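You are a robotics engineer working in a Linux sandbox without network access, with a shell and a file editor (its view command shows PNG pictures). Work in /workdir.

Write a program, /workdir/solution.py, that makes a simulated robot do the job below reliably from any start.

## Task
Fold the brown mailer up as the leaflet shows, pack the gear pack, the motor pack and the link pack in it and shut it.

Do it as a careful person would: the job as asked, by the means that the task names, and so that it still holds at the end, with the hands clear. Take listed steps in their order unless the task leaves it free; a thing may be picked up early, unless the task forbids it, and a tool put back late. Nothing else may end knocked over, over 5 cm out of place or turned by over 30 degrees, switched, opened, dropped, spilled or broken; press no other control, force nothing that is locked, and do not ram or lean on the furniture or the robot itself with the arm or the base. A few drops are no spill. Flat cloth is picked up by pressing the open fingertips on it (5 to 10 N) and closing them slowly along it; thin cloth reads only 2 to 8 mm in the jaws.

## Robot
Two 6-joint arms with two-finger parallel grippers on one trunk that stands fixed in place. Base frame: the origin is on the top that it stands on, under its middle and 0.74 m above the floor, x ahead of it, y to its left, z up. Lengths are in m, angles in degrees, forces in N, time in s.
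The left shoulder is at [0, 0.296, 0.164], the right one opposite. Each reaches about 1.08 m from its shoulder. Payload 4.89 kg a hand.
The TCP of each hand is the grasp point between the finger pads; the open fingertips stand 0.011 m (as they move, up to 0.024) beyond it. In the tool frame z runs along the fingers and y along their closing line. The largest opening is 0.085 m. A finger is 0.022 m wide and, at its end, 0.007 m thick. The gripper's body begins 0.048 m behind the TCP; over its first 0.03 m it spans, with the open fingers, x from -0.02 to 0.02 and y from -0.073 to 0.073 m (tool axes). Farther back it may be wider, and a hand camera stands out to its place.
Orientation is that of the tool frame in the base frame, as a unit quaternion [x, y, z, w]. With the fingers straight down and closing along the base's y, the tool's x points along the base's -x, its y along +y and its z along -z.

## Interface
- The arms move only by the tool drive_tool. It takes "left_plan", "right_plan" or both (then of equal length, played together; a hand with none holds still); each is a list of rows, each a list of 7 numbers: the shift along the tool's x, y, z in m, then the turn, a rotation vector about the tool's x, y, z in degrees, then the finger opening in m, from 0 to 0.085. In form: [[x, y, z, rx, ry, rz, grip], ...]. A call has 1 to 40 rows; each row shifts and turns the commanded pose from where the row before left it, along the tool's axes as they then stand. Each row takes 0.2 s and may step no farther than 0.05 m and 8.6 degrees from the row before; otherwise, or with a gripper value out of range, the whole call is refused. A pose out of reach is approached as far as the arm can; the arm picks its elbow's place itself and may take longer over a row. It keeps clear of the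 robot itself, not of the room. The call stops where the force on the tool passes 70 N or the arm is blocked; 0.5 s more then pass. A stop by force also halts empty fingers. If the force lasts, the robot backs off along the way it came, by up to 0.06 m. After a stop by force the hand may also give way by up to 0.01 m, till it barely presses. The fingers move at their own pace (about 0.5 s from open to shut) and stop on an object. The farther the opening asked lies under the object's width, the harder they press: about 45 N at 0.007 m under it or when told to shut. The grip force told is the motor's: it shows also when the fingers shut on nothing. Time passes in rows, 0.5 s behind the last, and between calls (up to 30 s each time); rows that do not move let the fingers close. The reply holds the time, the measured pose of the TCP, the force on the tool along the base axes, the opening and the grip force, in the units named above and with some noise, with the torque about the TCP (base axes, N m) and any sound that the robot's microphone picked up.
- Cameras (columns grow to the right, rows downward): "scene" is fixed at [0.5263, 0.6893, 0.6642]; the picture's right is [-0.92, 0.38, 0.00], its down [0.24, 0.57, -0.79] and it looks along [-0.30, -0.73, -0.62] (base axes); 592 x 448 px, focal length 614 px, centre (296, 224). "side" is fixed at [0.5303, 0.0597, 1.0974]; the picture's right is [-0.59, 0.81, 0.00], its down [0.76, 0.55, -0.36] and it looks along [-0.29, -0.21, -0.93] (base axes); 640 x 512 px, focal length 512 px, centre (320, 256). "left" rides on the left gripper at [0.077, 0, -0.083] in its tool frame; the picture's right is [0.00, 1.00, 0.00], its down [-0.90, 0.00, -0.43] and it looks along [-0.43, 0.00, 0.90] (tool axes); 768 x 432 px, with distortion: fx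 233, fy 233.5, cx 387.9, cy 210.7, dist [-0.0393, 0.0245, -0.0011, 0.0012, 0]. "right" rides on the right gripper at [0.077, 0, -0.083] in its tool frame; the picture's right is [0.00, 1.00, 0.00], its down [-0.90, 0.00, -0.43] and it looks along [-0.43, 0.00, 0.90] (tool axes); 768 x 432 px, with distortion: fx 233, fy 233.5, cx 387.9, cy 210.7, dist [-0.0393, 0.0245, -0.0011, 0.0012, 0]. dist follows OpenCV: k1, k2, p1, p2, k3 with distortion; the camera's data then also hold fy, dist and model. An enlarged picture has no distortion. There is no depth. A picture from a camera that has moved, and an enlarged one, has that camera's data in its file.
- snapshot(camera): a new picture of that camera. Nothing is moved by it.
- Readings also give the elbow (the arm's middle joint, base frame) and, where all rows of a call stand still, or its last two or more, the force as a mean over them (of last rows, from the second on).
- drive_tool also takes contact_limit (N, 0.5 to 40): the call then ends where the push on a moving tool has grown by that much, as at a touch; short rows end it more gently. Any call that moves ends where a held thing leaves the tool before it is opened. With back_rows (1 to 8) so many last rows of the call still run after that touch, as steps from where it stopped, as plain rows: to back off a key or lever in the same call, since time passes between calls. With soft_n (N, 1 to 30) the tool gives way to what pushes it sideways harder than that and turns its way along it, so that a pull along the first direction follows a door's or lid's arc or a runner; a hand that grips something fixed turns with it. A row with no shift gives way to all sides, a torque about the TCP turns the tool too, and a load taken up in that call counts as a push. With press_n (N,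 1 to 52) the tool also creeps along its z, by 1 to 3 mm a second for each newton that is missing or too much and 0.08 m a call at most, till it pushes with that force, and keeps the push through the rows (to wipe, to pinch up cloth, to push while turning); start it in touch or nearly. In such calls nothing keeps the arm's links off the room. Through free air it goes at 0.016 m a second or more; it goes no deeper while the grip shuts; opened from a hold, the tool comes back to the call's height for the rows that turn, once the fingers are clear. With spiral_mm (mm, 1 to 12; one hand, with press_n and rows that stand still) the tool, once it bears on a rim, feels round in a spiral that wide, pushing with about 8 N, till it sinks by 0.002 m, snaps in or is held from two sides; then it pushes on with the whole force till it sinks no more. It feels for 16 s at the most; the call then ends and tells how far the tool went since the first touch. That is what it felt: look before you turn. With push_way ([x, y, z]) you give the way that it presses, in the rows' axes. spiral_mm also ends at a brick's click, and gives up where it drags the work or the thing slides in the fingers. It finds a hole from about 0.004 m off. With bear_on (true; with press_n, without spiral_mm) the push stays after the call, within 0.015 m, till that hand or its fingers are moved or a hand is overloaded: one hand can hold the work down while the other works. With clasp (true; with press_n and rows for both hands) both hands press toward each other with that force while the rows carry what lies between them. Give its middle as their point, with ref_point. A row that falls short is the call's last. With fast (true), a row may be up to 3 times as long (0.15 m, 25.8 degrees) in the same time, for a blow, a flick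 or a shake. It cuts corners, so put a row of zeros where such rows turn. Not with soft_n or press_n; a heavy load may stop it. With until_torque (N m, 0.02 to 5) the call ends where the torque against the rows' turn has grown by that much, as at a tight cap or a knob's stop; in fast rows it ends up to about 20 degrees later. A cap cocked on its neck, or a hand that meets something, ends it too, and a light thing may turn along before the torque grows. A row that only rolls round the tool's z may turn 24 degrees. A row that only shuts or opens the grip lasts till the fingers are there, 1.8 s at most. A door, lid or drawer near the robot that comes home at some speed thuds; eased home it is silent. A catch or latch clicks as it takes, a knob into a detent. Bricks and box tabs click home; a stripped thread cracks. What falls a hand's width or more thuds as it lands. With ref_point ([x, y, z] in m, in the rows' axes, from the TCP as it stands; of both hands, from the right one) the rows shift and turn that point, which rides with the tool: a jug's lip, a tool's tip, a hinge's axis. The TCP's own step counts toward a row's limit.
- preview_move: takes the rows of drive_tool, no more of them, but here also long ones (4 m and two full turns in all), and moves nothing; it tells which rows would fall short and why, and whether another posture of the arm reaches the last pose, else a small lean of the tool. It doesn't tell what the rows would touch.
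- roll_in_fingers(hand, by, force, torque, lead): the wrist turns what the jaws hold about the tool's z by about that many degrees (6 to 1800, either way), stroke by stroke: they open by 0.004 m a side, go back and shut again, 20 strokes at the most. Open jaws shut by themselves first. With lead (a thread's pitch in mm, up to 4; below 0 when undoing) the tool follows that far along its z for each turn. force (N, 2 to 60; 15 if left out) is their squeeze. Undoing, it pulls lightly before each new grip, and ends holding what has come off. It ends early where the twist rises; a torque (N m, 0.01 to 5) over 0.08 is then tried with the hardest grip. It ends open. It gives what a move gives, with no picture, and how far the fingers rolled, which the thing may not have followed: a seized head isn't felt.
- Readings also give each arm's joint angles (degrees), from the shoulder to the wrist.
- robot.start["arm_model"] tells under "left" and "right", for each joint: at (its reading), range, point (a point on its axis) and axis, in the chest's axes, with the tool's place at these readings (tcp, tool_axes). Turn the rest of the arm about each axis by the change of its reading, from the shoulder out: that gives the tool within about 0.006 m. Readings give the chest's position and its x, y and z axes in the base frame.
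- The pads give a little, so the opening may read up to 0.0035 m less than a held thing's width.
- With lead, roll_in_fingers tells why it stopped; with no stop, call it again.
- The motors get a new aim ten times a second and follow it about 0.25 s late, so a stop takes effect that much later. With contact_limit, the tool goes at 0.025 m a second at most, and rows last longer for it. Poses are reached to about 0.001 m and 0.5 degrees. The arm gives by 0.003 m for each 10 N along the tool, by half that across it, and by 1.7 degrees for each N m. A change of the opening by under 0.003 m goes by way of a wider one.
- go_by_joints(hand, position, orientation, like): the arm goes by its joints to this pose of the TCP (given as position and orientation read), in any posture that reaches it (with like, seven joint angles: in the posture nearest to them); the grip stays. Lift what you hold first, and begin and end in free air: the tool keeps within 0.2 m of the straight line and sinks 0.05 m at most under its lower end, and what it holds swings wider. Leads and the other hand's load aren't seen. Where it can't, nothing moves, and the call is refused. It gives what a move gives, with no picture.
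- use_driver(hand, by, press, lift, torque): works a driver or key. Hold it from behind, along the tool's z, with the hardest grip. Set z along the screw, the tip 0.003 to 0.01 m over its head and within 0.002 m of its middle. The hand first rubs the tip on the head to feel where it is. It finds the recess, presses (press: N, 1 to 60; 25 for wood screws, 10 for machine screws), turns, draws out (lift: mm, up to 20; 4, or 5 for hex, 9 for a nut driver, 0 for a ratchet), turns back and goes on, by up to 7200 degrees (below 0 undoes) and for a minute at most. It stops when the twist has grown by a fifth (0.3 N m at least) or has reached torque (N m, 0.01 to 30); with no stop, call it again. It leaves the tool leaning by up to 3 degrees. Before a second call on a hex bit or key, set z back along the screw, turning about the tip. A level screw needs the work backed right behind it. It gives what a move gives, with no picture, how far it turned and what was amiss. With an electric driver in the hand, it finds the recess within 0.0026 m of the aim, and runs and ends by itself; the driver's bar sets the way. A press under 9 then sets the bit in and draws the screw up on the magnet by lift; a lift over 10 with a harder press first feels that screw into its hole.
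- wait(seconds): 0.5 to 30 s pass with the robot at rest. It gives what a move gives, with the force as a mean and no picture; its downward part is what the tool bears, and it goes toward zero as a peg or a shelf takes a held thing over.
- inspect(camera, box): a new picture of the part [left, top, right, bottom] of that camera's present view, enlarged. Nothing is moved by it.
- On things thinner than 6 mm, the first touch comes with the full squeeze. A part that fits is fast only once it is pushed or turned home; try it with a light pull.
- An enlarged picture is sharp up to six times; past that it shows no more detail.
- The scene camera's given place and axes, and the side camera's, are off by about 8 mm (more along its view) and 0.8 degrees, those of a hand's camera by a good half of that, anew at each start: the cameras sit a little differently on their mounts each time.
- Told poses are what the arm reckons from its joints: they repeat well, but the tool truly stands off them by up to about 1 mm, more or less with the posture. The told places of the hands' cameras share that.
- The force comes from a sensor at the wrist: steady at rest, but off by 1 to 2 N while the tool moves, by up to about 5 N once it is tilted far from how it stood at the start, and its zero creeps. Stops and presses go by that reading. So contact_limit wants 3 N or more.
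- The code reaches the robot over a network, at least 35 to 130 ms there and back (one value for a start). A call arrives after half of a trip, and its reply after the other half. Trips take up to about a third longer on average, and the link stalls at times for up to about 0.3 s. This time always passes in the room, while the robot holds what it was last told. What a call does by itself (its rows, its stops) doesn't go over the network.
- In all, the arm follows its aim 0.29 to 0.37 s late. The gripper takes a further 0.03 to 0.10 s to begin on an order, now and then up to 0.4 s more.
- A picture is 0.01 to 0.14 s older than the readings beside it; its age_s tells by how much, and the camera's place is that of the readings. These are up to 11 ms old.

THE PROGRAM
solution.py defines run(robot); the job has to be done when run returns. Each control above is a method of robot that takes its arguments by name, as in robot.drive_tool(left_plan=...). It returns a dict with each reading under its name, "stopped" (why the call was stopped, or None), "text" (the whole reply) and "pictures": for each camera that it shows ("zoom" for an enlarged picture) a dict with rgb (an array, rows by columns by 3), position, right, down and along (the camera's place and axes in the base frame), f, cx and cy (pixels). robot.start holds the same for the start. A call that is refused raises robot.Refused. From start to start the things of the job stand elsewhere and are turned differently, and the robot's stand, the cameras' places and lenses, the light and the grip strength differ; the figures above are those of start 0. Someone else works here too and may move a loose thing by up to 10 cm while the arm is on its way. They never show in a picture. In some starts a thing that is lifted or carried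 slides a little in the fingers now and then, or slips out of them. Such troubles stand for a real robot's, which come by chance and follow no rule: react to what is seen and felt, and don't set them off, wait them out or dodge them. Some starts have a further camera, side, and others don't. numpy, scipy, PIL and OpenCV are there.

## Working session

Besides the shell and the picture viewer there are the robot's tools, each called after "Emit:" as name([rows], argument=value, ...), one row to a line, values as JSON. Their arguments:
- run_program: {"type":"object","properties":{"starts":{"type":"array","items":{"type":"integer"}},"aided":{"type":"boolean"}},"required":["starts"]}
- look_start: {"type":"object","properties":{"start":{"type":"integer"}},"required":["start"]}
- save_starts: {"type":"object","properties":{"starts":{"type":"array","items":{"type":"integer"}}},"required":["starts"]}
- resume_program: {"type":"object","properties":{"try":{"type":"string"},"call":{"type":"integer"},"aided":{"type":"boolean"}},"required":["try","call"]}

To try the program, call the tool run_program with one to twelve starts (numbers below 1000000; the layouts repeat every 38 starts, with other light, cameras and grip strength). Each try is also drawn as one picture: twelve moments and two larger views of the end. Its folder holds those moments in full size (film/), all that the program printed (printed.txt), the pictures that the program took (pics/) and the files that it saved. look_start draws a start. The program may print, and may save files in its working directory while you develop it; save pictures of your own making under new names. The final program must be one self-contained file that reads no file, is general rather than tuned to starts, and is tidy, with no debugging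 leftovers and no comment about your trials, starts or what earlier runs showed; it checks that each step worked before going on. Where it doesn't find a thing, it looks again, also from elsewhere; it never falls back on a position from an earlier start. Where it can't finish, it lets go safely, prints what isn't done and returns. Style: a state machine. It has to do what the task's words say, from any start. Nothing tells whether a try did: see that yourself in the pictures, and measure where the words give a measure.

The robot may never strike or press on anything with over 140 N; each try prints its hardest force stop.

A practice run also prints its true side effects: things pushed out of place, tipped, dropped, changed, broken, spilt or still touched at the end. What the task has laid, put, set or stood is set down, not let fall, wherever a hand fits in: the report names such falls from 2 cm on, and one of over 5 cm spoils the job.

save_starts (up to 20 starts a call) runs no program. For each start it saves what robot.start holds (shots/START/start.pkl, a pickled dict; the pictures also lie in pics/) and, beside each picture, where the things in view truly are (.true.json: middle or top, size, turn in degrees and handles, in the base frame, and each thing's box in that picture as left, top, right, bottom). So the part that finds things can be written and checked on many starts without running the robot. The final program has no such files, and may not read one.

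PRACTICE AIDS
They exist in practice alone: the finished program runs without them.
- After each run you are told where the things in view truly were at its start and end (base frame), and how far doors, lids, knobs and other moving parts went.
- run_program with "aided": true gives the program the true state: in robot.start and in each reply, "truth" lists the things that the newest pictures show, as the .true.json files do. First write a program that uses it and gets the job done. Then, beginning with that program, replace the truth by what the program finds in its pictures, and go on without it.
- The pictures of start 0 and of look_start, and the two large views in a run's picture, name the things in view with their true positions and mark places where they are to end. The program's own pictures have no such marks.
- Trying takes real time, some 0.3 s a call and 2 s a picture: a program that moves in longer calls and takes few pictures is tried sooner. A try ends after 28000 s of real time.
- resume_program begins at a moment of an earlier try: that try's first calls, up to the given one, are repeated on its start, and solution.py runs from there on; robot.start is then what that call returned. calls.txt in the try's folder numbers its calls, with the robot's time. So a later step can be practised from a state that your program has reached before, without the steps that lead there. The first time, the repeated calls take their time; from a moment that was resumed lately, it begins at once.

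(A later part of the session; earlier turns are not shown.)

View /tmp/side1.png

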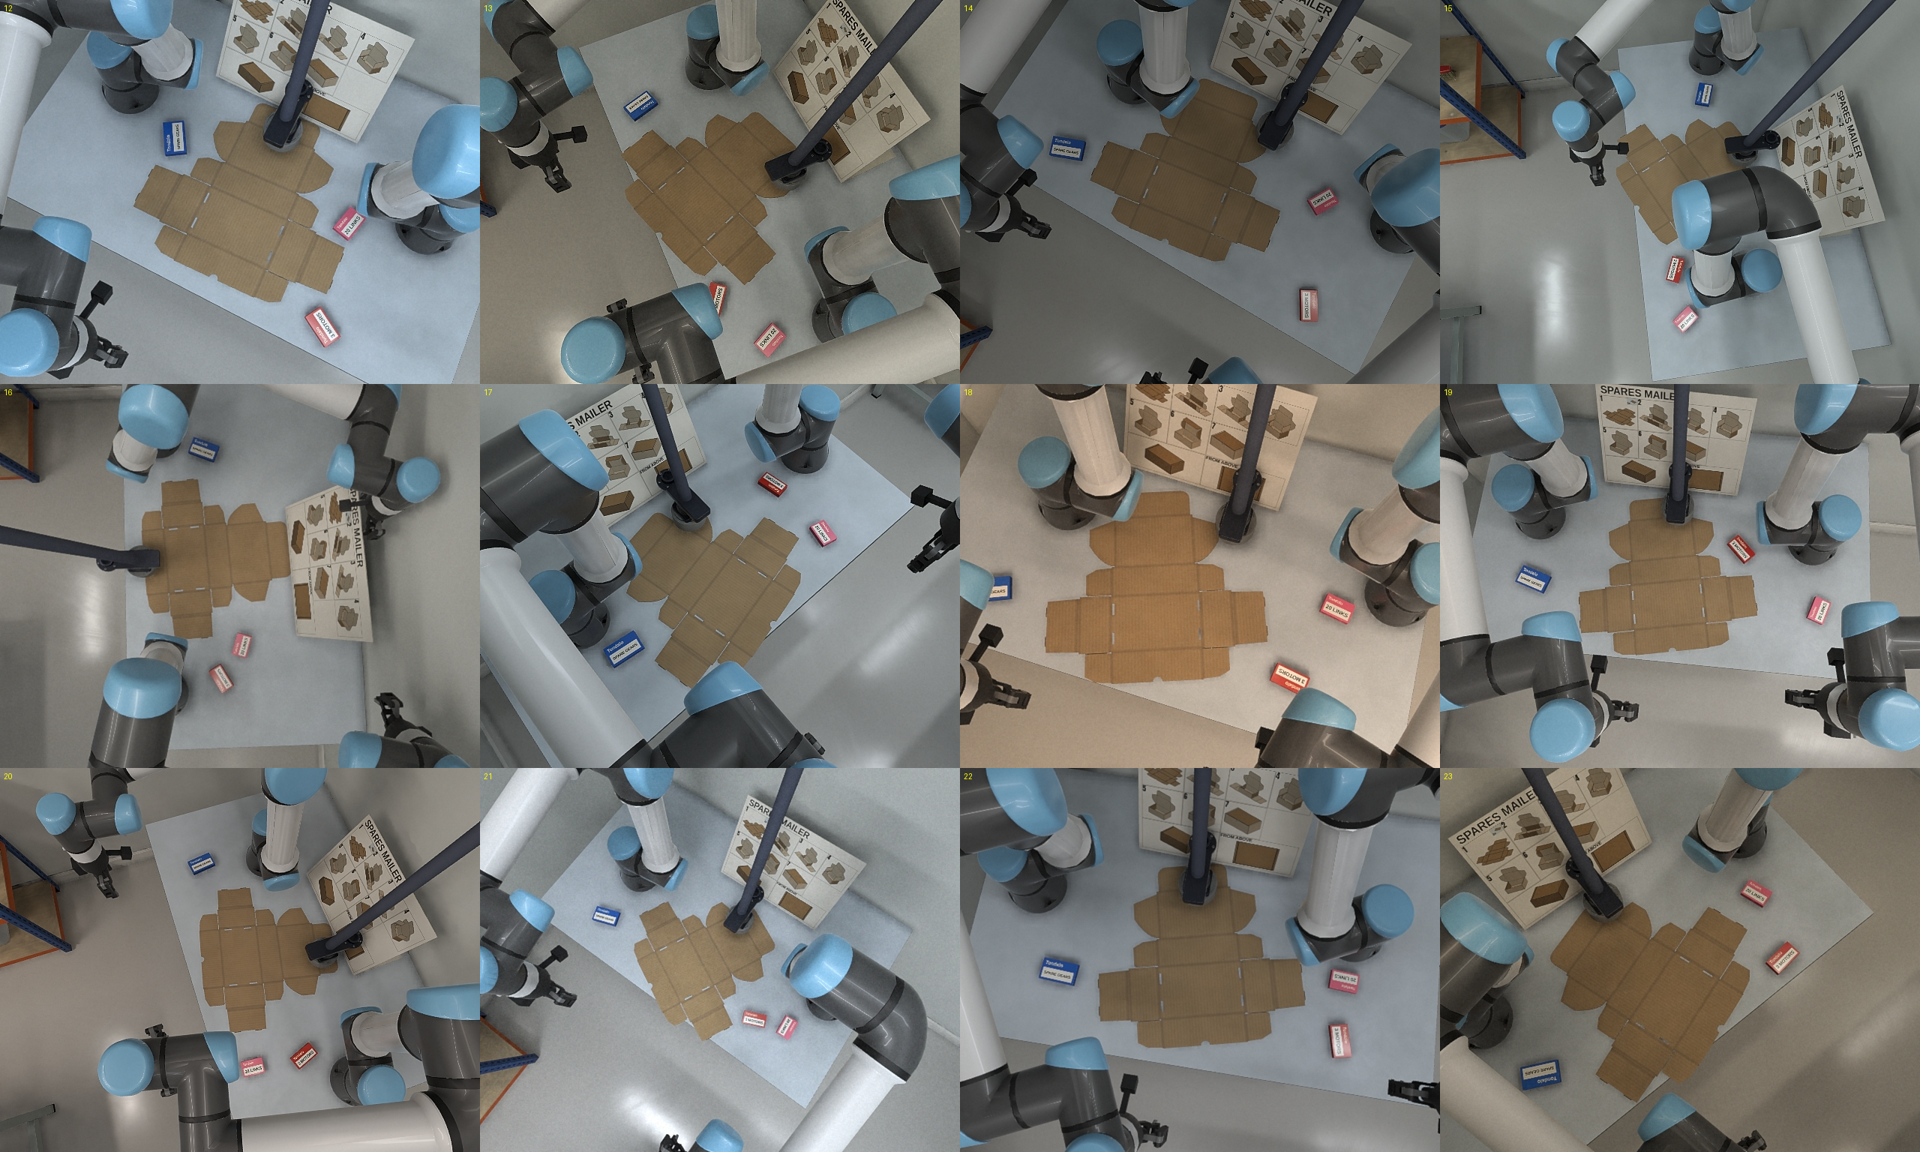

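View /tmp/side0.png

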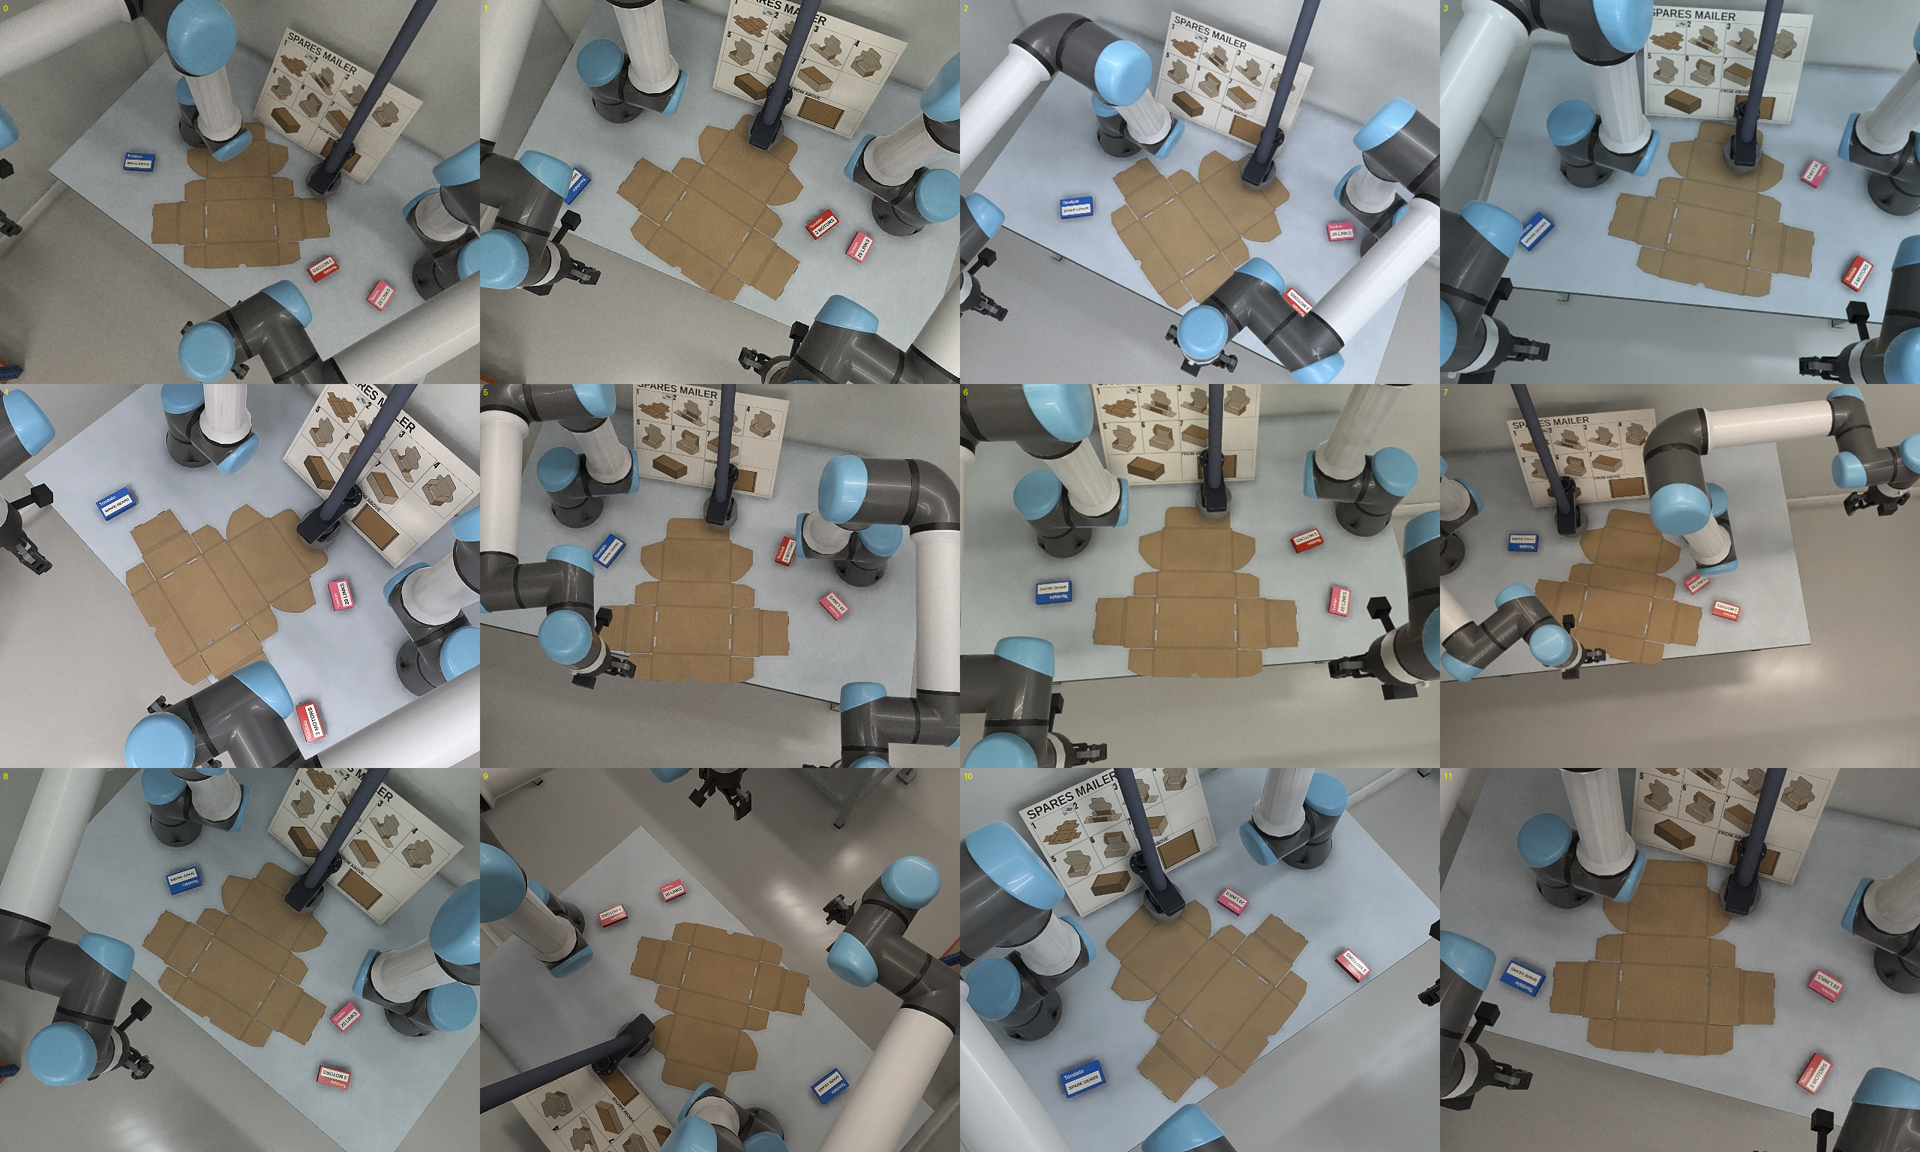

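View /tmp/scene2.png

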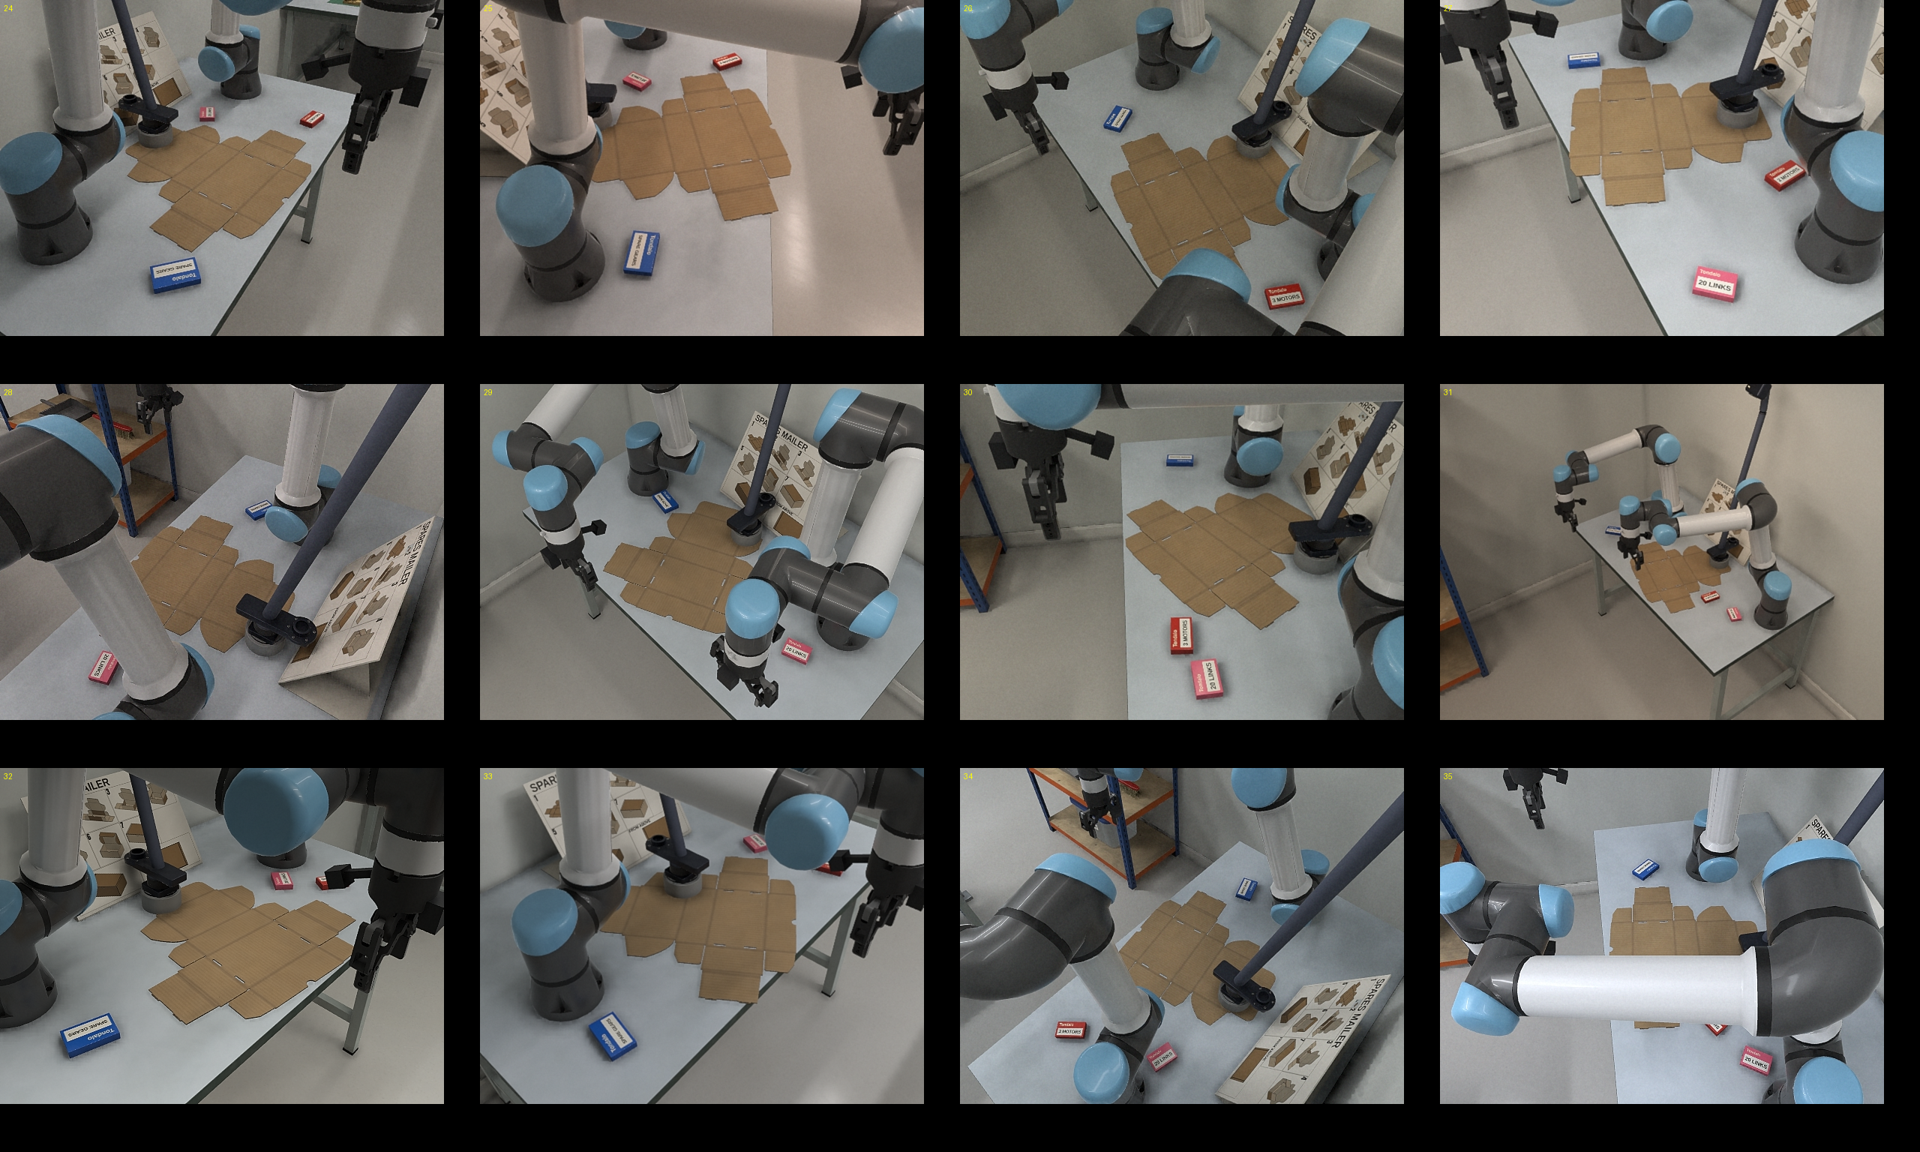

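View /workdir/shots/16/pics/000_scene.png

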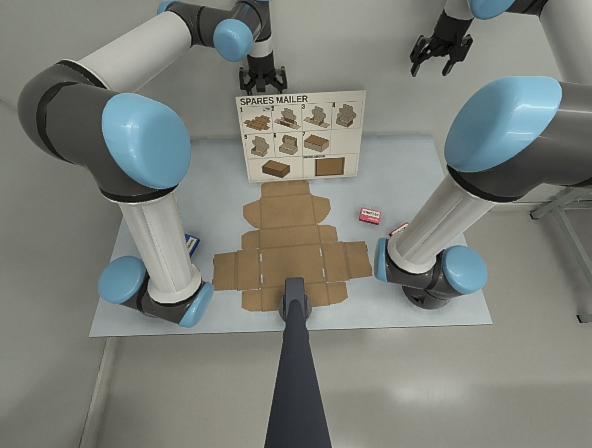

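```bash
cd /workdir; python3 - <<'E'
import json,glob,numpy as np
from collections import defaultdict
acc=defaultdict(lambda: defaultdict(list))
for s in range(38):
    th={}
    for f in glob.glob(f'shots/{s}/pics/*.true.json'):
        for t in json.load(open(f))['things']: th[t['name']]=t
    m=th['brown mailer']; c=np.array(m['centre']); 
    a=np.radians(m['yaw']); R=np.array([[np.cos(a),-np.sin(a),0],[np.sin(a),np.cos(a),0],[0,0,1]])
    for n,t in th.items():
        if 'pivot' in t:
            acc[n]['c'].append(R.T@(np.array(t['centre'])-c)); acc[n]['p'].append(R.T@(np.array(t['pivot'])-c)); acc[n]['a'].append(R.T@np.array(t['axis']))
            if 'handles' in t: acc[n]['h'].append(R.T@(np.array(t['handles'][0])-c))
            acc[n]['so'].append(t['shut_open']); acc[n]['now'].append([t['now']])
        if n=='brown mailer inside': acc[n]['c'].append(R.T@(np.array(t['top'])-c))
    if s==16: print(th['leaflet'])
np.set_printoptions(precision=4,suppress=True)
for n in sorted(acc):
    print(n,len(acc[n]['c']),{k:np.mean(v,0) for k,v in acc[n].items()})
E
```

```text
{'name': 'leaflet', 'centre': [0.573, -0.04, 0.133], 'size': [0.42, 0.193, 0.265], 'yaw': -88.0, 'tilt': 0, 'foot_top_z': [0.0, 0.265], 'box': [-362, -118, 651, 325]}
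brown mailer back wall 3 {'c': array([-0.0003,  0.1027,  0.    ]), 'p': array([-0.0001,  0.0659,  0.    ]), 'a': array([0.9993, 0.0008, 0.    ]), 'so': array([90.,  0.]), 'now': array([0.])}
brown mailer front wall 37 {'c': array([ 0.    , -0.1029,  0.    ]), 'p': array([-0.    , -0.0665,  0.    ]), 'a': array([-1.0001,  0.0009,  0.    ]), 'so': array([90.,  0.]), 'now': array([0.])}
brown mailer inside 38 {'c': array([-0.   ,  0.004,  0.001])}
brown mailer left back ear 14 {'c': array([-0.1349,  0.1017,  0.    ]), 'p': array([-0.1048,  0.1038,  0.    ]), 'a': array([0.0009, 0.9999, 0.    ]), 'h': array([-0.1593,  0.0977,  0.    ]), 'so': array([90.,  0.]), 'now': array([0.])}
brown mailer left front ear 36 {'c': array([-0.1351, -0.1018,  0.    ]), 'p': array([-0.1048, -0.1038,  0.    ]), 'a': array([0.0006, 1.0001, 0.    ]), 'h': array([-0.1594, -0.0979,  0.    ]), 'so': array([90.,  0.]), 'now': array([0.])}
brown mailer left inner wall 30 {'c': array([-0.2241, -0.0002,  0.    ]), 'p': array([-0.188 , -0.0002,  0.    ]), 'a': array([0.0007, 1.0004, 0.    ]), 'h': array([-0.2523, -0.0002,  0.    ]), 'so': array([90.,  0.]), 'now': array([0.])}
brown mailer left lid wing 1 {'c': array([-0.124 ,  0.2051,  0.    ]), 'p': array([-0.0961,  0.2032,  0.    ]), 'a': array([0.0099, 1.0017, 0.    ]), 'h': array([-0.1521,  0.2191,  0.    ]), 'so': array([90.,  0.]), 'now': array([0.])}
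brown mailer left outer wall 31 {'c': array([-0.1449, -0.0001,  0.    ]), 'p': array([-0.1083, -0.0003,  0.    ]), 'a': array([-0.    ,  1.0005,  0.    ]), 'so': array([90.,  0.]), 'now': array([0.])}
brown mailer left wall top 31 {'c': array([-0.1849, -0.0001,  0.    ]), 'p': array([-0.1812, -0.0001,  0.    ]), 'a': array([0.0004, 1.0005, 0.    ]), 'so': array([90.,  0.]), 'now': array([0.])}
brown mailer lid 1 {'c': array([0.0013, 0.2044, 0.    ]), 'p': array([0.0007, 0.1393, 0.    ]), 'a': array([ 1.0017, -0.0099,  0.    ]), 'so': array([90.,  0.]), 'now': array([0.])}
brown mailer right back ear 4 {'c': array([0.1356, 0.1017, 0.    ]), 'p': array([0.1053, 0.1037, 0.    ]), 'a': array([-0.0046, -1.0006,  0.    ]), 'h': array([0.1598, 0.0976, 0.    ]), 'so': array([90.,  0.]), 'now': array([0.])}
brown mailer right front ear 34 {'c': array([ 0.1352, -0.1019,  0.    ]), 'p': array([ 0.1049, -0.1038,  0.    ]), 'a': array([-0.0008, -1.    ,  0.    ]), 'h': array([ 0.1594, -0.0978,  0.    ]), 'so': array([90.,  0.]), 'now': array([0.])}
brown mailer right inner wall 20 {'c': array([ 0.2242, -0.0001,  0.    ]), 'p': array([ 0.1881, -0.    ,  0.    ]), 'a': array([-0.0006, -0.9995,  0.    ]), 'h': array([ 0.2525, -0.0002,  0.    ]), 'so': array([90.,  0.]), 'now': array([0.])}
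brown mailer right lid wing 1 {'c': array([0.1255, 0.2037, 0.    ]), 'p': array([0.0983, 0.2016, 0.    ]), 'a': array([-0.0099, -1.0017,  0.    ]), 'h': array([0.1545, 0.2168, 0.    ]), 'so': array([90.,  0.]), 'now': array([0.])}
brown mailer right outer wall 19 {'c': array([ 0.1451, -0.0001,  0.    ]), 'p': array([ 0.1084, -0.0002,  0.    ]), 'a': array([-0.001 , -0.9999,  0.    ]), 'so': array([90.,  0.]), 'now': array([0.])}
brown mailer right wall top 21 {'c': array([ 0.1849, -0.    ,  0.    ]), 'p': array([ 0.1815, -0.0001,  0.    ]), 'a': array([-0.0005, -0.9996,  0.    ]), 'so': array([90.,  0.]), 'now': array([0.])}
brown mailer tuck flap 1 {'c': array([0.002 , 0.3016, 0.    ]), 'p': array([0.0017, 0.2685, 0.    ]), 'a': array([ 1.0017, -0.0099,  0.    ]), 'h': array([0.0018, 0.3267, 0.    ]), 'so': array([90.,  0.]), 'now': array([0.])}
```

```bash
cd /workdir; cat > solution.py <<'E'
import numpy as np
from PIL import Image
def run(robot):
    print(robot.start.get('truth'))
    for i,(cam,box) in enumerate([('scene',[232,85,372,185]),('scene',[238,102,304,136]),('scene',[298,100,364,134]),('scene',[240,128,306,162]),('scene',[296,126,362,182]),('scene',[205,175,380,315])]):
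        r=robot.inspect(camera=cam,box=box)
        p=r['pictures']['zoom']
        print({k:v for k,v in p.items() if k!='rgb'},p['rgb'].shape)
        Image.fromarray(p['rgb']).save(f'z{i}.png')
    print(r['text'])
    print(r.get('truth'))
    print([a for a in dir(robot) if not a.startswith('_')])
E
```

```text
(no output)
```

Emit:
run_program(starts=[16], aided=true)

```text
start 16: the program ran to its end; ended at 1 s after 6 calls; force stops 0; side effects: none; picture: runs/003_start16/film.png
truly, at the start (base frame, m): brown mailer middle [0.14, 0.007, 0.002], turned -86.0 degrees; gear pack middle [0.207, 0.366, 0.008], turned -22.0 degrees; brown mailer inside top [0.144, 0.007, 0.003], turned -86.0 degrees; motor pack middle [0.241, -0.38, 0.009], turned 120.0 degrees; link pack middle [0.31, -0.278, 0.008], turned 72.0 degrees; leaflet middle [0.573, -0.04, 0.133], turned -88.0 degrees; brown mailer tuck flap middle [0.441, 0.026, 0.002], turned to -0.0 degrees (shut 90.0, open 0.0); brown mailer lid middle [0.344, 0.02, 0.002], turned to 0.0 degrees (shut 90.0, open 0.0); brown mailer left lid wing middle [0.336, 0.145, 0.002], turned to 0.0 degrees (shut 90.0, open 0.0); brown mailer right lid wing middle [0.352, -0.104, 0.002], turned to 0.0 degrees (shut 90.0, open 0.0)
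truly, at the end (base frame, m): brown mailer middle [0.14, 0.007, 0.002], turned -86.0 degrees; gear pack middle [0.207, 0.366, 0.008], turned -22.0 degrees; brown mailer inside top [0.144, 0.007, 0.003], turned -86.0 degrees; motor pack middle [0.241, -0.38, 0.009], turned 120.0 degrees; link pack middle [0.31, -0.278, 0.008], turned 72.0 degrees; leaflet middle [0.573, -0.04, 0.133], turned -88.0 degrees; brown mailer tuck flap middle [0.441, 0.026, 0.002], turned to -0.0 degrees (shut 90.0, open 0.0); brown mailer lid middle [0.344, 0.02, 0.002], turned to 0.0 degrees (shut 90.0, open 0.0); brown mailer left lid wing middle [0.336, 0.145, 0.002], turned to 0.0 degrees (shut 90.0, open 0.0); brown mailer right lid wing middle [0.352, -0.104, 0.002], turned to 0.0 degrees (shut 90.0, open 0.0)
truly, parts that move: brown mailer tuck flap turns from 90 (shut) to 0 (open) degrees: -0 at the start, -0 to -0 on the way, -0 at the end; brown mailer lid turns from 90 (shut) to 0 (open) degrees: 0 at the start, 0 to 0 on the way, 0 at the end; brown mailer left lid wing turns from 90 (shut) to 0 (open) degrees: 0 at the start, 0 to 0 on the way, 0 at the end; brown mailer right lid wing turns from 90 (shut) to 0 (open) degrees: 0 at the start, 0 to 0 on the way, 0 at the end
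 'age_s': 0.037} (448, 592, 3)
{'position': array([-0.0957, -0.0019,  0.8319]), 'right': array([-0.0294, -0.9996,  0.    ]), 'down': array([-0.9097,  0.0268, -0.4144]), 'along': array([ 0.4143, -0.0122, -0.9101]), 'f': 2287.3, 'cx': 502.3, 'cy': 932.6, 'age_s': 0.046} (448, 592, 3)
{'position': array([-0.0957, -0.0019,  0.8319]), 'right': array([-0.0294, -0.9996,  0.    ]), 'down': array([-0.9097,  0.0268, -0.4144]), 'along': array([ 0.4143, -0.0122, -0.9101]), 'f': 2040.0, 'cx': 32.0, 'cy': 784.0, 'age_s': 0.022} (448, 592, 3)
{'position': array([-0.0957, -0.0019,  0.8319]), 'right': array([-0.0294, -0.9996,  0.    ]), 'down': array([-0.9097,  0.0268, -0.4144]), 'along': array([ 0.4143, -0.0122, -0.9101]), 'f': 816.0, 'cx': 307.2, 'cy': 156.8, 'age_s': 0.041} (448, 592, 3)
3.20 times; it has an f, cx and cy of its own
[{'name': 'brown mailer', 'centre': [0.14, 0.007, 0.002], 'size': [0.216, 0.133, 0.003], 'yaw': -86.0, 'tilt': 0, 'foot_top_z': [0.0, 0.003]}, {'name': 'gear pack', 'centre': [0.207, 0.366, 0.008], 'size': [0.09, 0.055, 0.016], 'yaw': -22.0, 'tilt': 0, 'foot_top_z': [0.0, 0.016]}, {'name': 'brown mailer inside', 'top': [0.144, 0.007, 0.003], 'size': [0.172, 0.106], 'yaw': -86.0}, {'name': 'motor pack', 'centre': [0.241, -0.38, 0.009], 'size': [0.08, 0.044, 0.017], 'yaw': 120.0, 'tilt': 0, 'foot_top_z': [0.0, 0.017]}, {'name': 'link pack', 'centre': [0.31, -0.278, 0.008], 'size': [0.07, 0.048, 0.016], 'yaw': 72.0, 'tilt': 0, 'foot_top_z': [0.0, 0.016]}, {'name': 'leaflet', 'centre': [0.573, -0.04, 0.133], 'size': [0.42, 0.193, 0.265], 'yaw': -88.0, 'tilt': 0, 'foot_top_z': [0.0, 0.265]}, {'name': 'brown mailer tuck flap', 'centre': [0.441, 0.026, 0.002], 'handles': [[0.466, 0.028, 0.002]], 'moves': 'turns', 'axis': [0.06, -1.0, 0.0], 'pivot': [0.408, 0.024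, 0.002], 'now': -0.0, 'shut_open': [90.0, 0.0]}, {'name': 'brown mailer lid', 'centre': [0.344, 0.02, 0.002], 'moves': 'turns', 'axis': [0.06, -1.0, 0.0], 'pivot': [0.279, 0.016, 0.002], 'now': 0.0, 'shut_open': [90.0, 0.0]}, {'name': 'brown mailer left lid wing', 'centre': [0.336, 0.145, 0.002], 'handles': [[0.348, 0.174, 0.002]], 'moves': 'turns', 'axis': [1.0, 0.06, 0.0], 'pivot': [0.336, 0.117, 0.002], 'now': 0.0, 'shut_open': [90.0, 0.0]}, {'name': 'brown mailer right lid wing', 'centre': [0.352, -0.104, 0.002], 'handles': [[0.367, -0.132, 0.002]], 'moves': 'turns', 'axis': [-1.0, -0.06, 0.0], 'pivot': [0.348, -0.077, 0.002], 'now': 0.0, 'shut_open': [90.0, 0.0]}]
['Refused', 'start']
```

```bash
cd /workdir; ls -R runs/003_start16 | head -50; python3 - <<'E'
from PIL import Image
W=Image.new('RGB',(592*3,448*2))
import glob
for i in range(6):
    f=glob.glob(f'/workdir/runs/003_start16/**/z{i}.png',recursive=True)[0]
    W.paste(Image.open(f),(592*(i%3),448*(i//3)))
W.save('/tmp/z.png')
E
```

```text
runs/003_start16:
calls.txt
film
film.png
pics
printed.txt
solution.py
z0.png
z1.png
z2.png
z3.png
z4.png
z5.png

runs/003_start16/film:
00_0s.png
01_0s.png
02_0s.png
03_0s.png
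04_0s.png
05_0s.png
06_1s.png
07_1s.png
08_1s.png
09_1s.png
10_1s.png
11_1s.png

runs/003_start16/pics:
000_left.json
000_left.png
000_right.json
000_right.png
000_scene.json
000_scene.png
000_side.json
000_side.png
001_zoom.json
001_zoom.png
002_zoom.json
002_zoom.png
003_zoom.json
003_zoom.png
004_zoom.json
004_zoom.png
005_zoom.json
005_zoom.png
006_zoom.json
006_zoom.png
```

View /tmp/z.png

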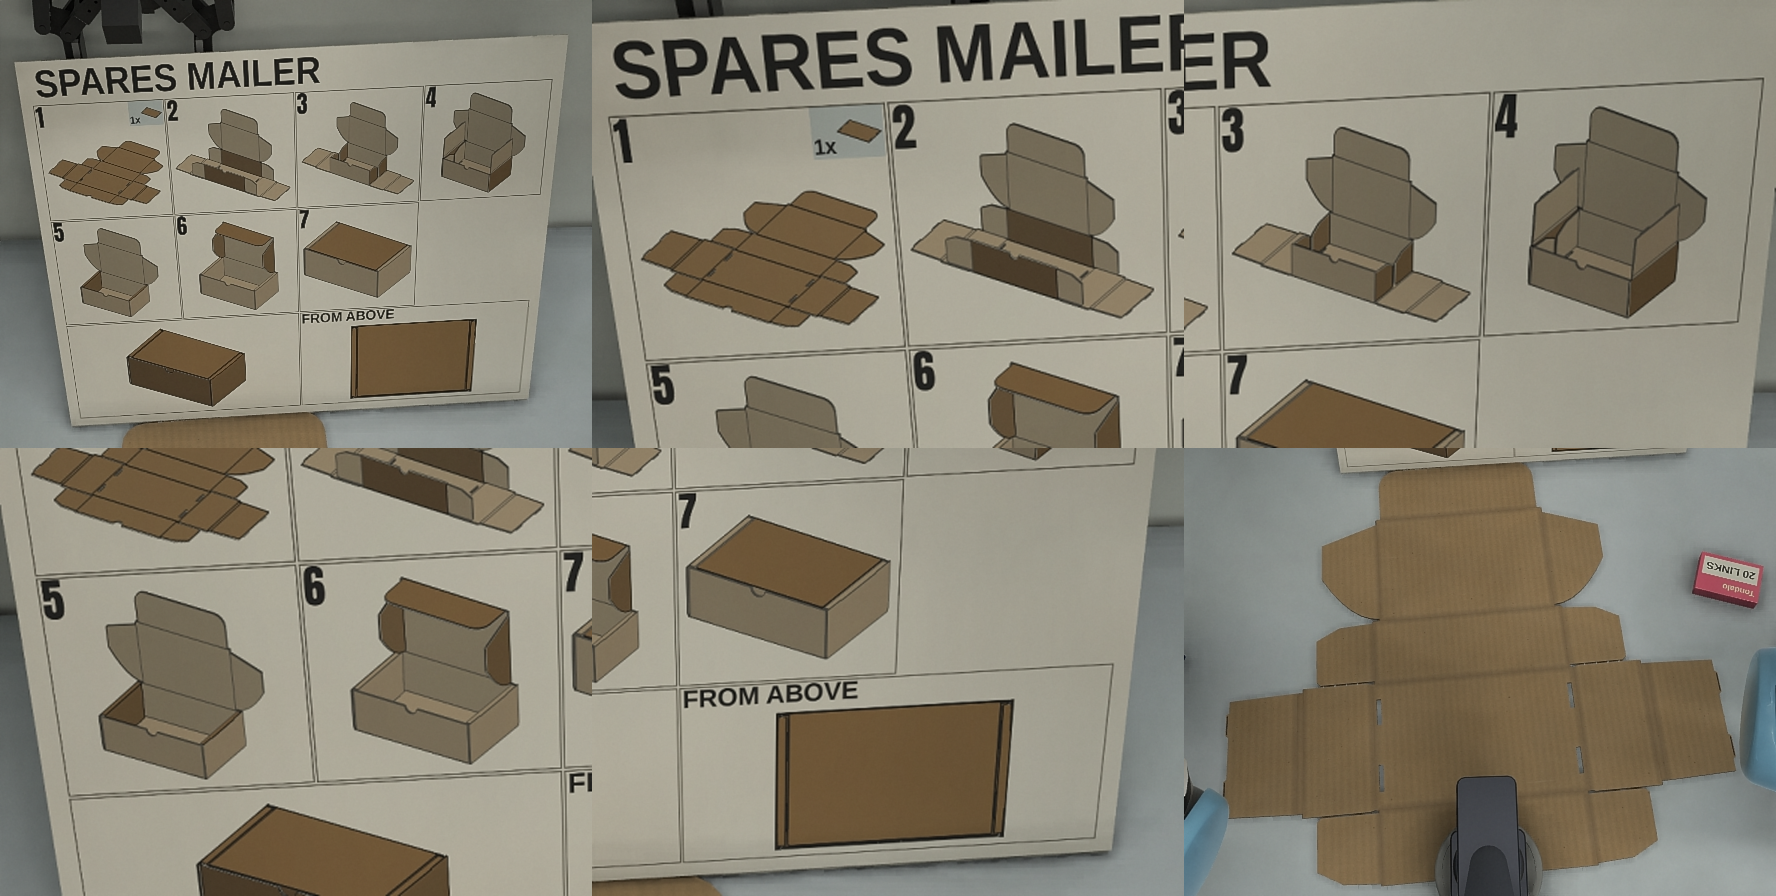

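```bash
mkdir -p /workdir/dev; cd /workdir; cat > dev/lib0.py <<'E'
import time
import numpy as np
from PIL import Image
from scipy.spatial.transform import Rotation as Rot
np.set_printoptions(precision=4,suppress=True,linewidth=200)
HANDS=('left','right')
def rot(axis,deg):
    a=np.asarray(axis,float); return Rot.from_rotvec(a/np.linalg.norm(a)*np.radians(deg)).as_matrix()
X,Y,Z=np.eye(3)
def unit(v):
    v=np.asarray(v,float); return v/np.linalg.norm(v)
def frame(z,x):
    z=unit(z); x=np.asarray(x,float); x=unit(x-z*(x@z)); return np.column_stack([x,np.cross(z,x),z])
class Bot:
    def __init__(s,robot):
        s.r=robot; s.last=robot.start; s.T={}; s.cmd={}; s.grip={}
        s.note(robot.start)
        for h in HANDS:
            s.cmd[h]=s.pose(h); s.grip[h]=float(np.clip(s.last[h+'_width'],0,0.085))
            if s.last[h+'_grip_force']>5: s.grip[h]=0.0
    def note(s,r):
        if 'left_position' in r: s.last=r
        s.fresh=[]
        for t in r.get('truth') or []:
            n=t['name'].replace('brown mailer ',''); s.T[n]=t; s.fresh.append(n)
        return r
    def pose(s,h):
        return np.array(s.last[h+'_position']),Rot.from_quat(s.last[h+'_orientation']).as_matrix()
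    def force(s,h): return np.array(s.last[h+'_ft_force'])
    def box(s):
        m=s.T['brown mailer']; s.o=np.array([*m['centre'][:2],0.]); s.B=rot(Z,m['yaw'])
    def W(s,p,R=None,g=None):
        return (s.o+s.B@np.asarray(p,float), None if R is None else s.B@R, g)
    def L(s,h):
        return s.B.T@(s.pose(h)[0]-s.o)
    def go(s,left=None,right=None,v=0.15,w=35,hold=0,**kw):
        ways={h:(x if isinstance(x,list) else [x]) for h,x in (('left',left),('right',right)) if x is not None}
        n=max(len(x) for x in ways.values())
        cur={h:(*s.cmd[h],s.grip[h]) for h in ways}; pts={h:[] for h in ways}
        for i in range(n):
            tg={}; k=1
            for h in ways:
                t=ways[h][min(i,len(ways[h])-1)]; t=tuple(t)+(None,)*(3-len(t))
                tg[h]=[c if a is None else a for a,c in zip(t,cur[h])]
                k=max(k,np.linalg.norm(tg[h][0]-cur[h][0])/(0.2*v),np.degrees(Rot.from_matrix(cur[h][1].T@tg[h][1]).magnitude())/(0.2*w))
            k=int(np.ceil(k-1e-6))
            for h in ways:
                p0,R0,g0=cur[h]; p1,R1,g1=tg[h]; rv=Rot.from_matrix(R0.T@R1).as_rotvec()
                for j in range(1,k+1): pts[h].append((p0+(p1-p0)*j/k,R0@Rot.from_rotvec(rv*j/k).as_matrix(),g1))
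                cur[h]=tuple(tg[h])
        for h in ways: pts[h]+= [pts[h][-1]]*hold
        N=len(next(iter(pts.values())))
        for a in range(0,N,40):
            plans={}
            for h in ways:
                p,R=s.cmd[h]; rows=[]
                for q,Q,g in pts[h][a:a+40]:
                    rows.append([*map(float,R.T@(q-p)),*map(float,Rot.from_matrix(R.T@Q).as_rotvec(degrees=True)),float(g)]); p,R=q,Q
                plans[h+'_plan']=rows; s.cmd[h]=(p,R); s.grip[h]=g
            r=s.note(s.r.drive_tool(**plans,**kw))
            if r['stopped'] or 'press_n' in kw or 'soft_n' in kw:
                for h in ways: s.cmd[h]=s.pose(h)
            if r['stopped']:
                print('STOP',r['stopped']); return r
        return r
    def show(s,tag='',hands=HANDS):
        m=s.T['brown mailer']
        print(f"[{tag}] t={s.last['t']}",*[f"{h[0]}:{s.L(h)*1000} e{np.round(s.B.T@(s.pose(h)[0]-s.cmd[h][0])*1000,1)} F{np.round(s.B.T@s.force(h),1)} w{s.last[h+'_width']*1000:.1f}" for h in hands],'\n    ',m['centre'],m['yaw'],m['tilt'],{n:s.T[n]['now'] for n in s.fresh if 'now' in s.T[n]})
    def snap(s,cam):
        return s.note(s.r.snapshot(camera=cam))['pictures'][cam]
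E
cat > dev/e.py <<'E'
def run(robot):
    b=Bot(robot); b.box(); W=b.W
    D=frame(-Z,Y)
    t=time.time()
    r=b.go(left=W([0.05,0,0.25],D,0.0),right=W([-0.27,0,0.2],D,0.085))
    print(time.time()-t,r['text'],list(r['pictures']))
    b.show('over')
    t=time.time(); b.snap('left'); print(time.time()-t); b.show('snap')
    b.snap('right'); b.show('snap')
    b.go(left=W([0.05,0,0.05],D,0.0),right=W([-0.33,0,0.05],D,0.085)); b.show('low')
    b.snap('left'); b.snap('right')
    t=time.time()
    r=b.go(left=W([0.05,0,0.0]),v=0.01,contact_limit=4); print(r['text'],time.time()-t); b.show('touch')
    r=b.go(left=(None,),hold=3); b.show('hold')
    for g in (0.085,0.06,0.04,0.02,0.0):
        b.go(right=W([-0.33,0,0.03],D,g),hold=3); b.show('low',['right'])
        r=b.go(right=W([-0.33,0,0.0]),v=0.005,contact_limit=3); b.show('touch',['right'])
E
cat dev/lib0.py dev/e.py > solution.py
```

```text
(no output)
```

Emit:
run_program(starts=[6], aided=true)

```text
start 6: the program ran to its end; ended at 53 s after 18 calls; force stops 0; side effects: order is still touched; picture: runs/004_start6/film.png
truly, at the start (base frame, m): brown mailer middle [0.34, -0.075, 0.002], turned 85.0 degrees; gear pack middle [0.234, -0.441, 0.008], turned -88.0 degrees; brown mailer inside top [0.336, -0.074, 0.003], turned 85.0 degrees; motor pack middle [0.138, 0.247, 0.009], turned -72.0 degrees; link pack middle [0.317, 0.303, 0.008], turned 161.0 degrees; brown mailer left front ear middle [0.43, -0.218, 0.002], turned to -0.0 degrees (shut 90.0, open 0.0); brown mailer right front ear middle [0.454, 0.051, 0.002], turned to -0.0 degrees (shut 90.0, open 0.0); brown mailer right inner wall middle [0.361, 0.149, 0.002], turned to 0.0 degrees (shut 90.0, open 0.0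); brown mailer front wall middle [0.443, -0.084, 0.002], turned to 0.0 degrees (shut 90.0, open 0.0); brown mailer right wall top middle [0.357, 0.109, 0.002], turned to 0.0 degrees (shut 90.0, open 0.0); brown mailer left inner wall middle [0.32, -0.298, 0.002], turned to 0.0 degrees (shut 90.0, open 0.0); brown mailer left wall top middle [0.324, -0.259, 0.002], turned to 0.0 degrees (shut 90.0, open 0.0); brown mailer left outer wall middle [0.328, -0.219, 0.002], turned to 0.0 degrees (shut 90.0, open 0.0); brown mailer right outer wall middle [0.353, 0.07, 0.002], turned to -0.0 degrees (shut 90.0, open 0.0)
truly, at the end (base frame, m): brown mailer middle [0.34, -0.075, 0.002], turned 85.0 degrees; gear pack middle [0.234, -0.441, 0.008], turned -88.0 degrees; brown mailer inside top [0.336, -0.074, 0.003], turned 85.0 degrees; motor pack middle [0.138, 0.247, 0.009], turned -72.0 degrees; link pack middle [0.317, 0.303, 0.008], turned 161.0 degrees; brown mailer right outer wall middle [0.353, 0.07, 0.002], turned to -0.0 degrees (shut 90.0, open 0.0); brown mailer left inner wall middle [0.32, -0.298, 0.002], turned to 0.0 degrees (shut 90.0, open 0.0); brown mailer back wall middle [0.238, -0.065, 0.002], turned to -0.0 degrees (shut 90.0, open 0.0); brown mailer front wall middle [0.443, -0.084, 0.002], turned to -0.0 degrees (shut 90.0, open 0.0); brown mailer right back ear middle [0.251, 0.069, 0.002], turned to 0.0 degrees (shut 90.0, open 0.0); brown mailer right front ear middle [0.454, 0.051, 0.002], turned to -0.0 degrees (shut 90.0, open 0.0); brown mailer right wall top middle [0.357, 0.109, 0.002], turned to -0.0 degrees (shut 90.0, open 0.0); brown mailer left wall top middle [0.324, -0.259, 0.002], turned to 0.0 degrees (shut 90.0, open 0.0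); brown mailer right inner wall middle [0.36, 0.149, 0.002], turned to 0.0 degrees (shut 90.0, open 0.0); brown mailer left outer wall middle [0.328, -0.219, 0.002], turned to -0.0 degrees (shut 90.0, open 0.0); brown mailer lid middle [0.137, -0.056, 0.002], turned to 0.0 degrees (shut 90.0, open 0.0)
truly, parts that move: brown mailer left front ear turns from 90 (shut) to 0 (open) degrees: -0 at the start, -0 to -0 on the way, -0 at the end; brown mailer right front ear turns from 90 (shut) to 0 (open) degrees: -0 at the start, -0 to -0 on the way, -0 at the end; brown mailer right inner wall turns from 90 (shut) to 0 (open) degrees: 0 at the start, 0 to 0 on the way, 0 at the end; brown mailer front wall turns from 90 (shut) to 0 (open) degrees: 0 at the start, 0 to 0 on the way, -0 at the end; brown mailer right wall top turns from 90 (shut) to 0 (open) degrees: 0 at the start, 0 to 0 on the way, -0 at the end; brown mailer left inner wall turns from 90 (shut) to 0 (open) degrees: 0 at the start, 0 to 0 on the way, 0 at the end; brown mailer left wall top turns from 90 (shut) to 0 (open) degrees: 0 at the start, 0 to 0 on the way, 0 at the end; brown mailer left outer wall turns from 90 (shut) to 0 (open) degrees: 0 at the start, 0 to 0 on the way, -0 at the end
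ear': 0.0, 'right wall top': -0.0, 'left wall top': 0.0, 'right inner wall': 0.0, 'left outer wall': -0.0, 'lid': 0.0}
[low] t=29.0 r:[-330.2669    0.1158   53.7   ] e[-0.3  0.1 23.7] F[-0.5 -0.5 -0.2] w40.1 
     [0.34, -0.075, 0.002] 85.0 0 {'right outer wall': -0.0, 'back wall': -0.0, 'front wall': 0.0, 'left inner wall': 0.0, 'right back ear': 0.0, 'right front ear': 0.0, 'right wall top': -0.0, 'left wall top': 0.0, 'right inner wall': 0.0, 'left outer wall': -0.0, 'lid': 0.0}
[touch] t=35.8 r:[-330.2494   -0.0835   23.7   ] e[-0.2 -0.1 23.7] F[-0.5 -0.2  0.1] w40.1 
     [0.34, -0.075, 0.002] 85.0 0 {'right outer wall': -0.0, 'left inner wall': 0.0, 'back wall': -0.0, 'front wall': -0.0, 'right back ear': 0.0, 'right front ear': -0.0, 'right wall top': -0.0, 'left wall top': 0.0, 'right inner wall': 0.0, 'left outer wall': -0.0, 'lid': 0.0}
[low] t=37.3 r:[-330.176     0.2241   53.8   ] e[-0.2  0.2 23.8] F[-0.1  0.1 -0.3] w19.9 
     [0.34, -0.075, 0.002] 85.0 0 {'right outer wall': -0.0, 'back wall': -0.0, 'front wall': -0.0, 'left inner wall': 0.0, 'right back ear': 0.0, 'right front ear': -0.0, 'right wall top': -0.0, 'left wall top': 0.0, 'right inner wall': 0.0, 'left outer wall': -0.0, 'lid': 0.0}
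STOP stopped in row 30 (right hand): the force on the tool changed by as much as was asked; the commanded pose now lies on the row's line, as far along as the tool got
[touch] t=44.3 r:[-330.232    -0.2827   23.8   ] e[0. 0. 0.] F[-0.1  0.2  0.3] w19.9 
     [0.34, -0.075, 0.002] 85.0 0 {'right outer wall': -0.0, 'left inner wall': 0.0, 'back wall': -0.0, 'front wall': -0.0, 'right back ear': 0.0, 'right front ear': -0.0, 'right wall top': -0.0, 'left wall top': 0.0, 'right inner wall': 0.0, 'left outer wall': -0.0, 'lid': 0.0}
[low] t=45.9 r:[-329.7301    0.8654   30.3   ] e[0.3 0.9 0.3] F[-0.6 -0.6 -0.5] w0.0 
     [0.34, -0.075, 0.002] 85.0 0 {'right outer wall': -0.0, 'left inner wall': 0.0, 'back wall': -0.0, 'front wall': -0.0, 'right back ear': 0.0, 'right front ear': -0.0, 'right wall top': -0.0, 'left wall top': 0.0, 'right inner wall': 0.0, 'left outer wall': -0.0, 'lid': 0.0}
[touch] t=52.6 r:[-329.8211    0.7571   25.2   ] e[ 0.2  0.8 25.2] F[ 0.  -0.4  0. ] w0.0 
     [0.34, -0.075, 0.002] 85.0 0 {'right outer wall': -0.0, 'left inner wall': 0.0, 'back wall': -0.0, 'front wall': -0.0, 'right back ear': 0.0, 'right front ear': -0.0, 'right wall top': -0.0, 'left wall top': 0.0, 'right inner wall': 0.0, 'left outer wall': -0.0, 'lid': 0.0}
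```

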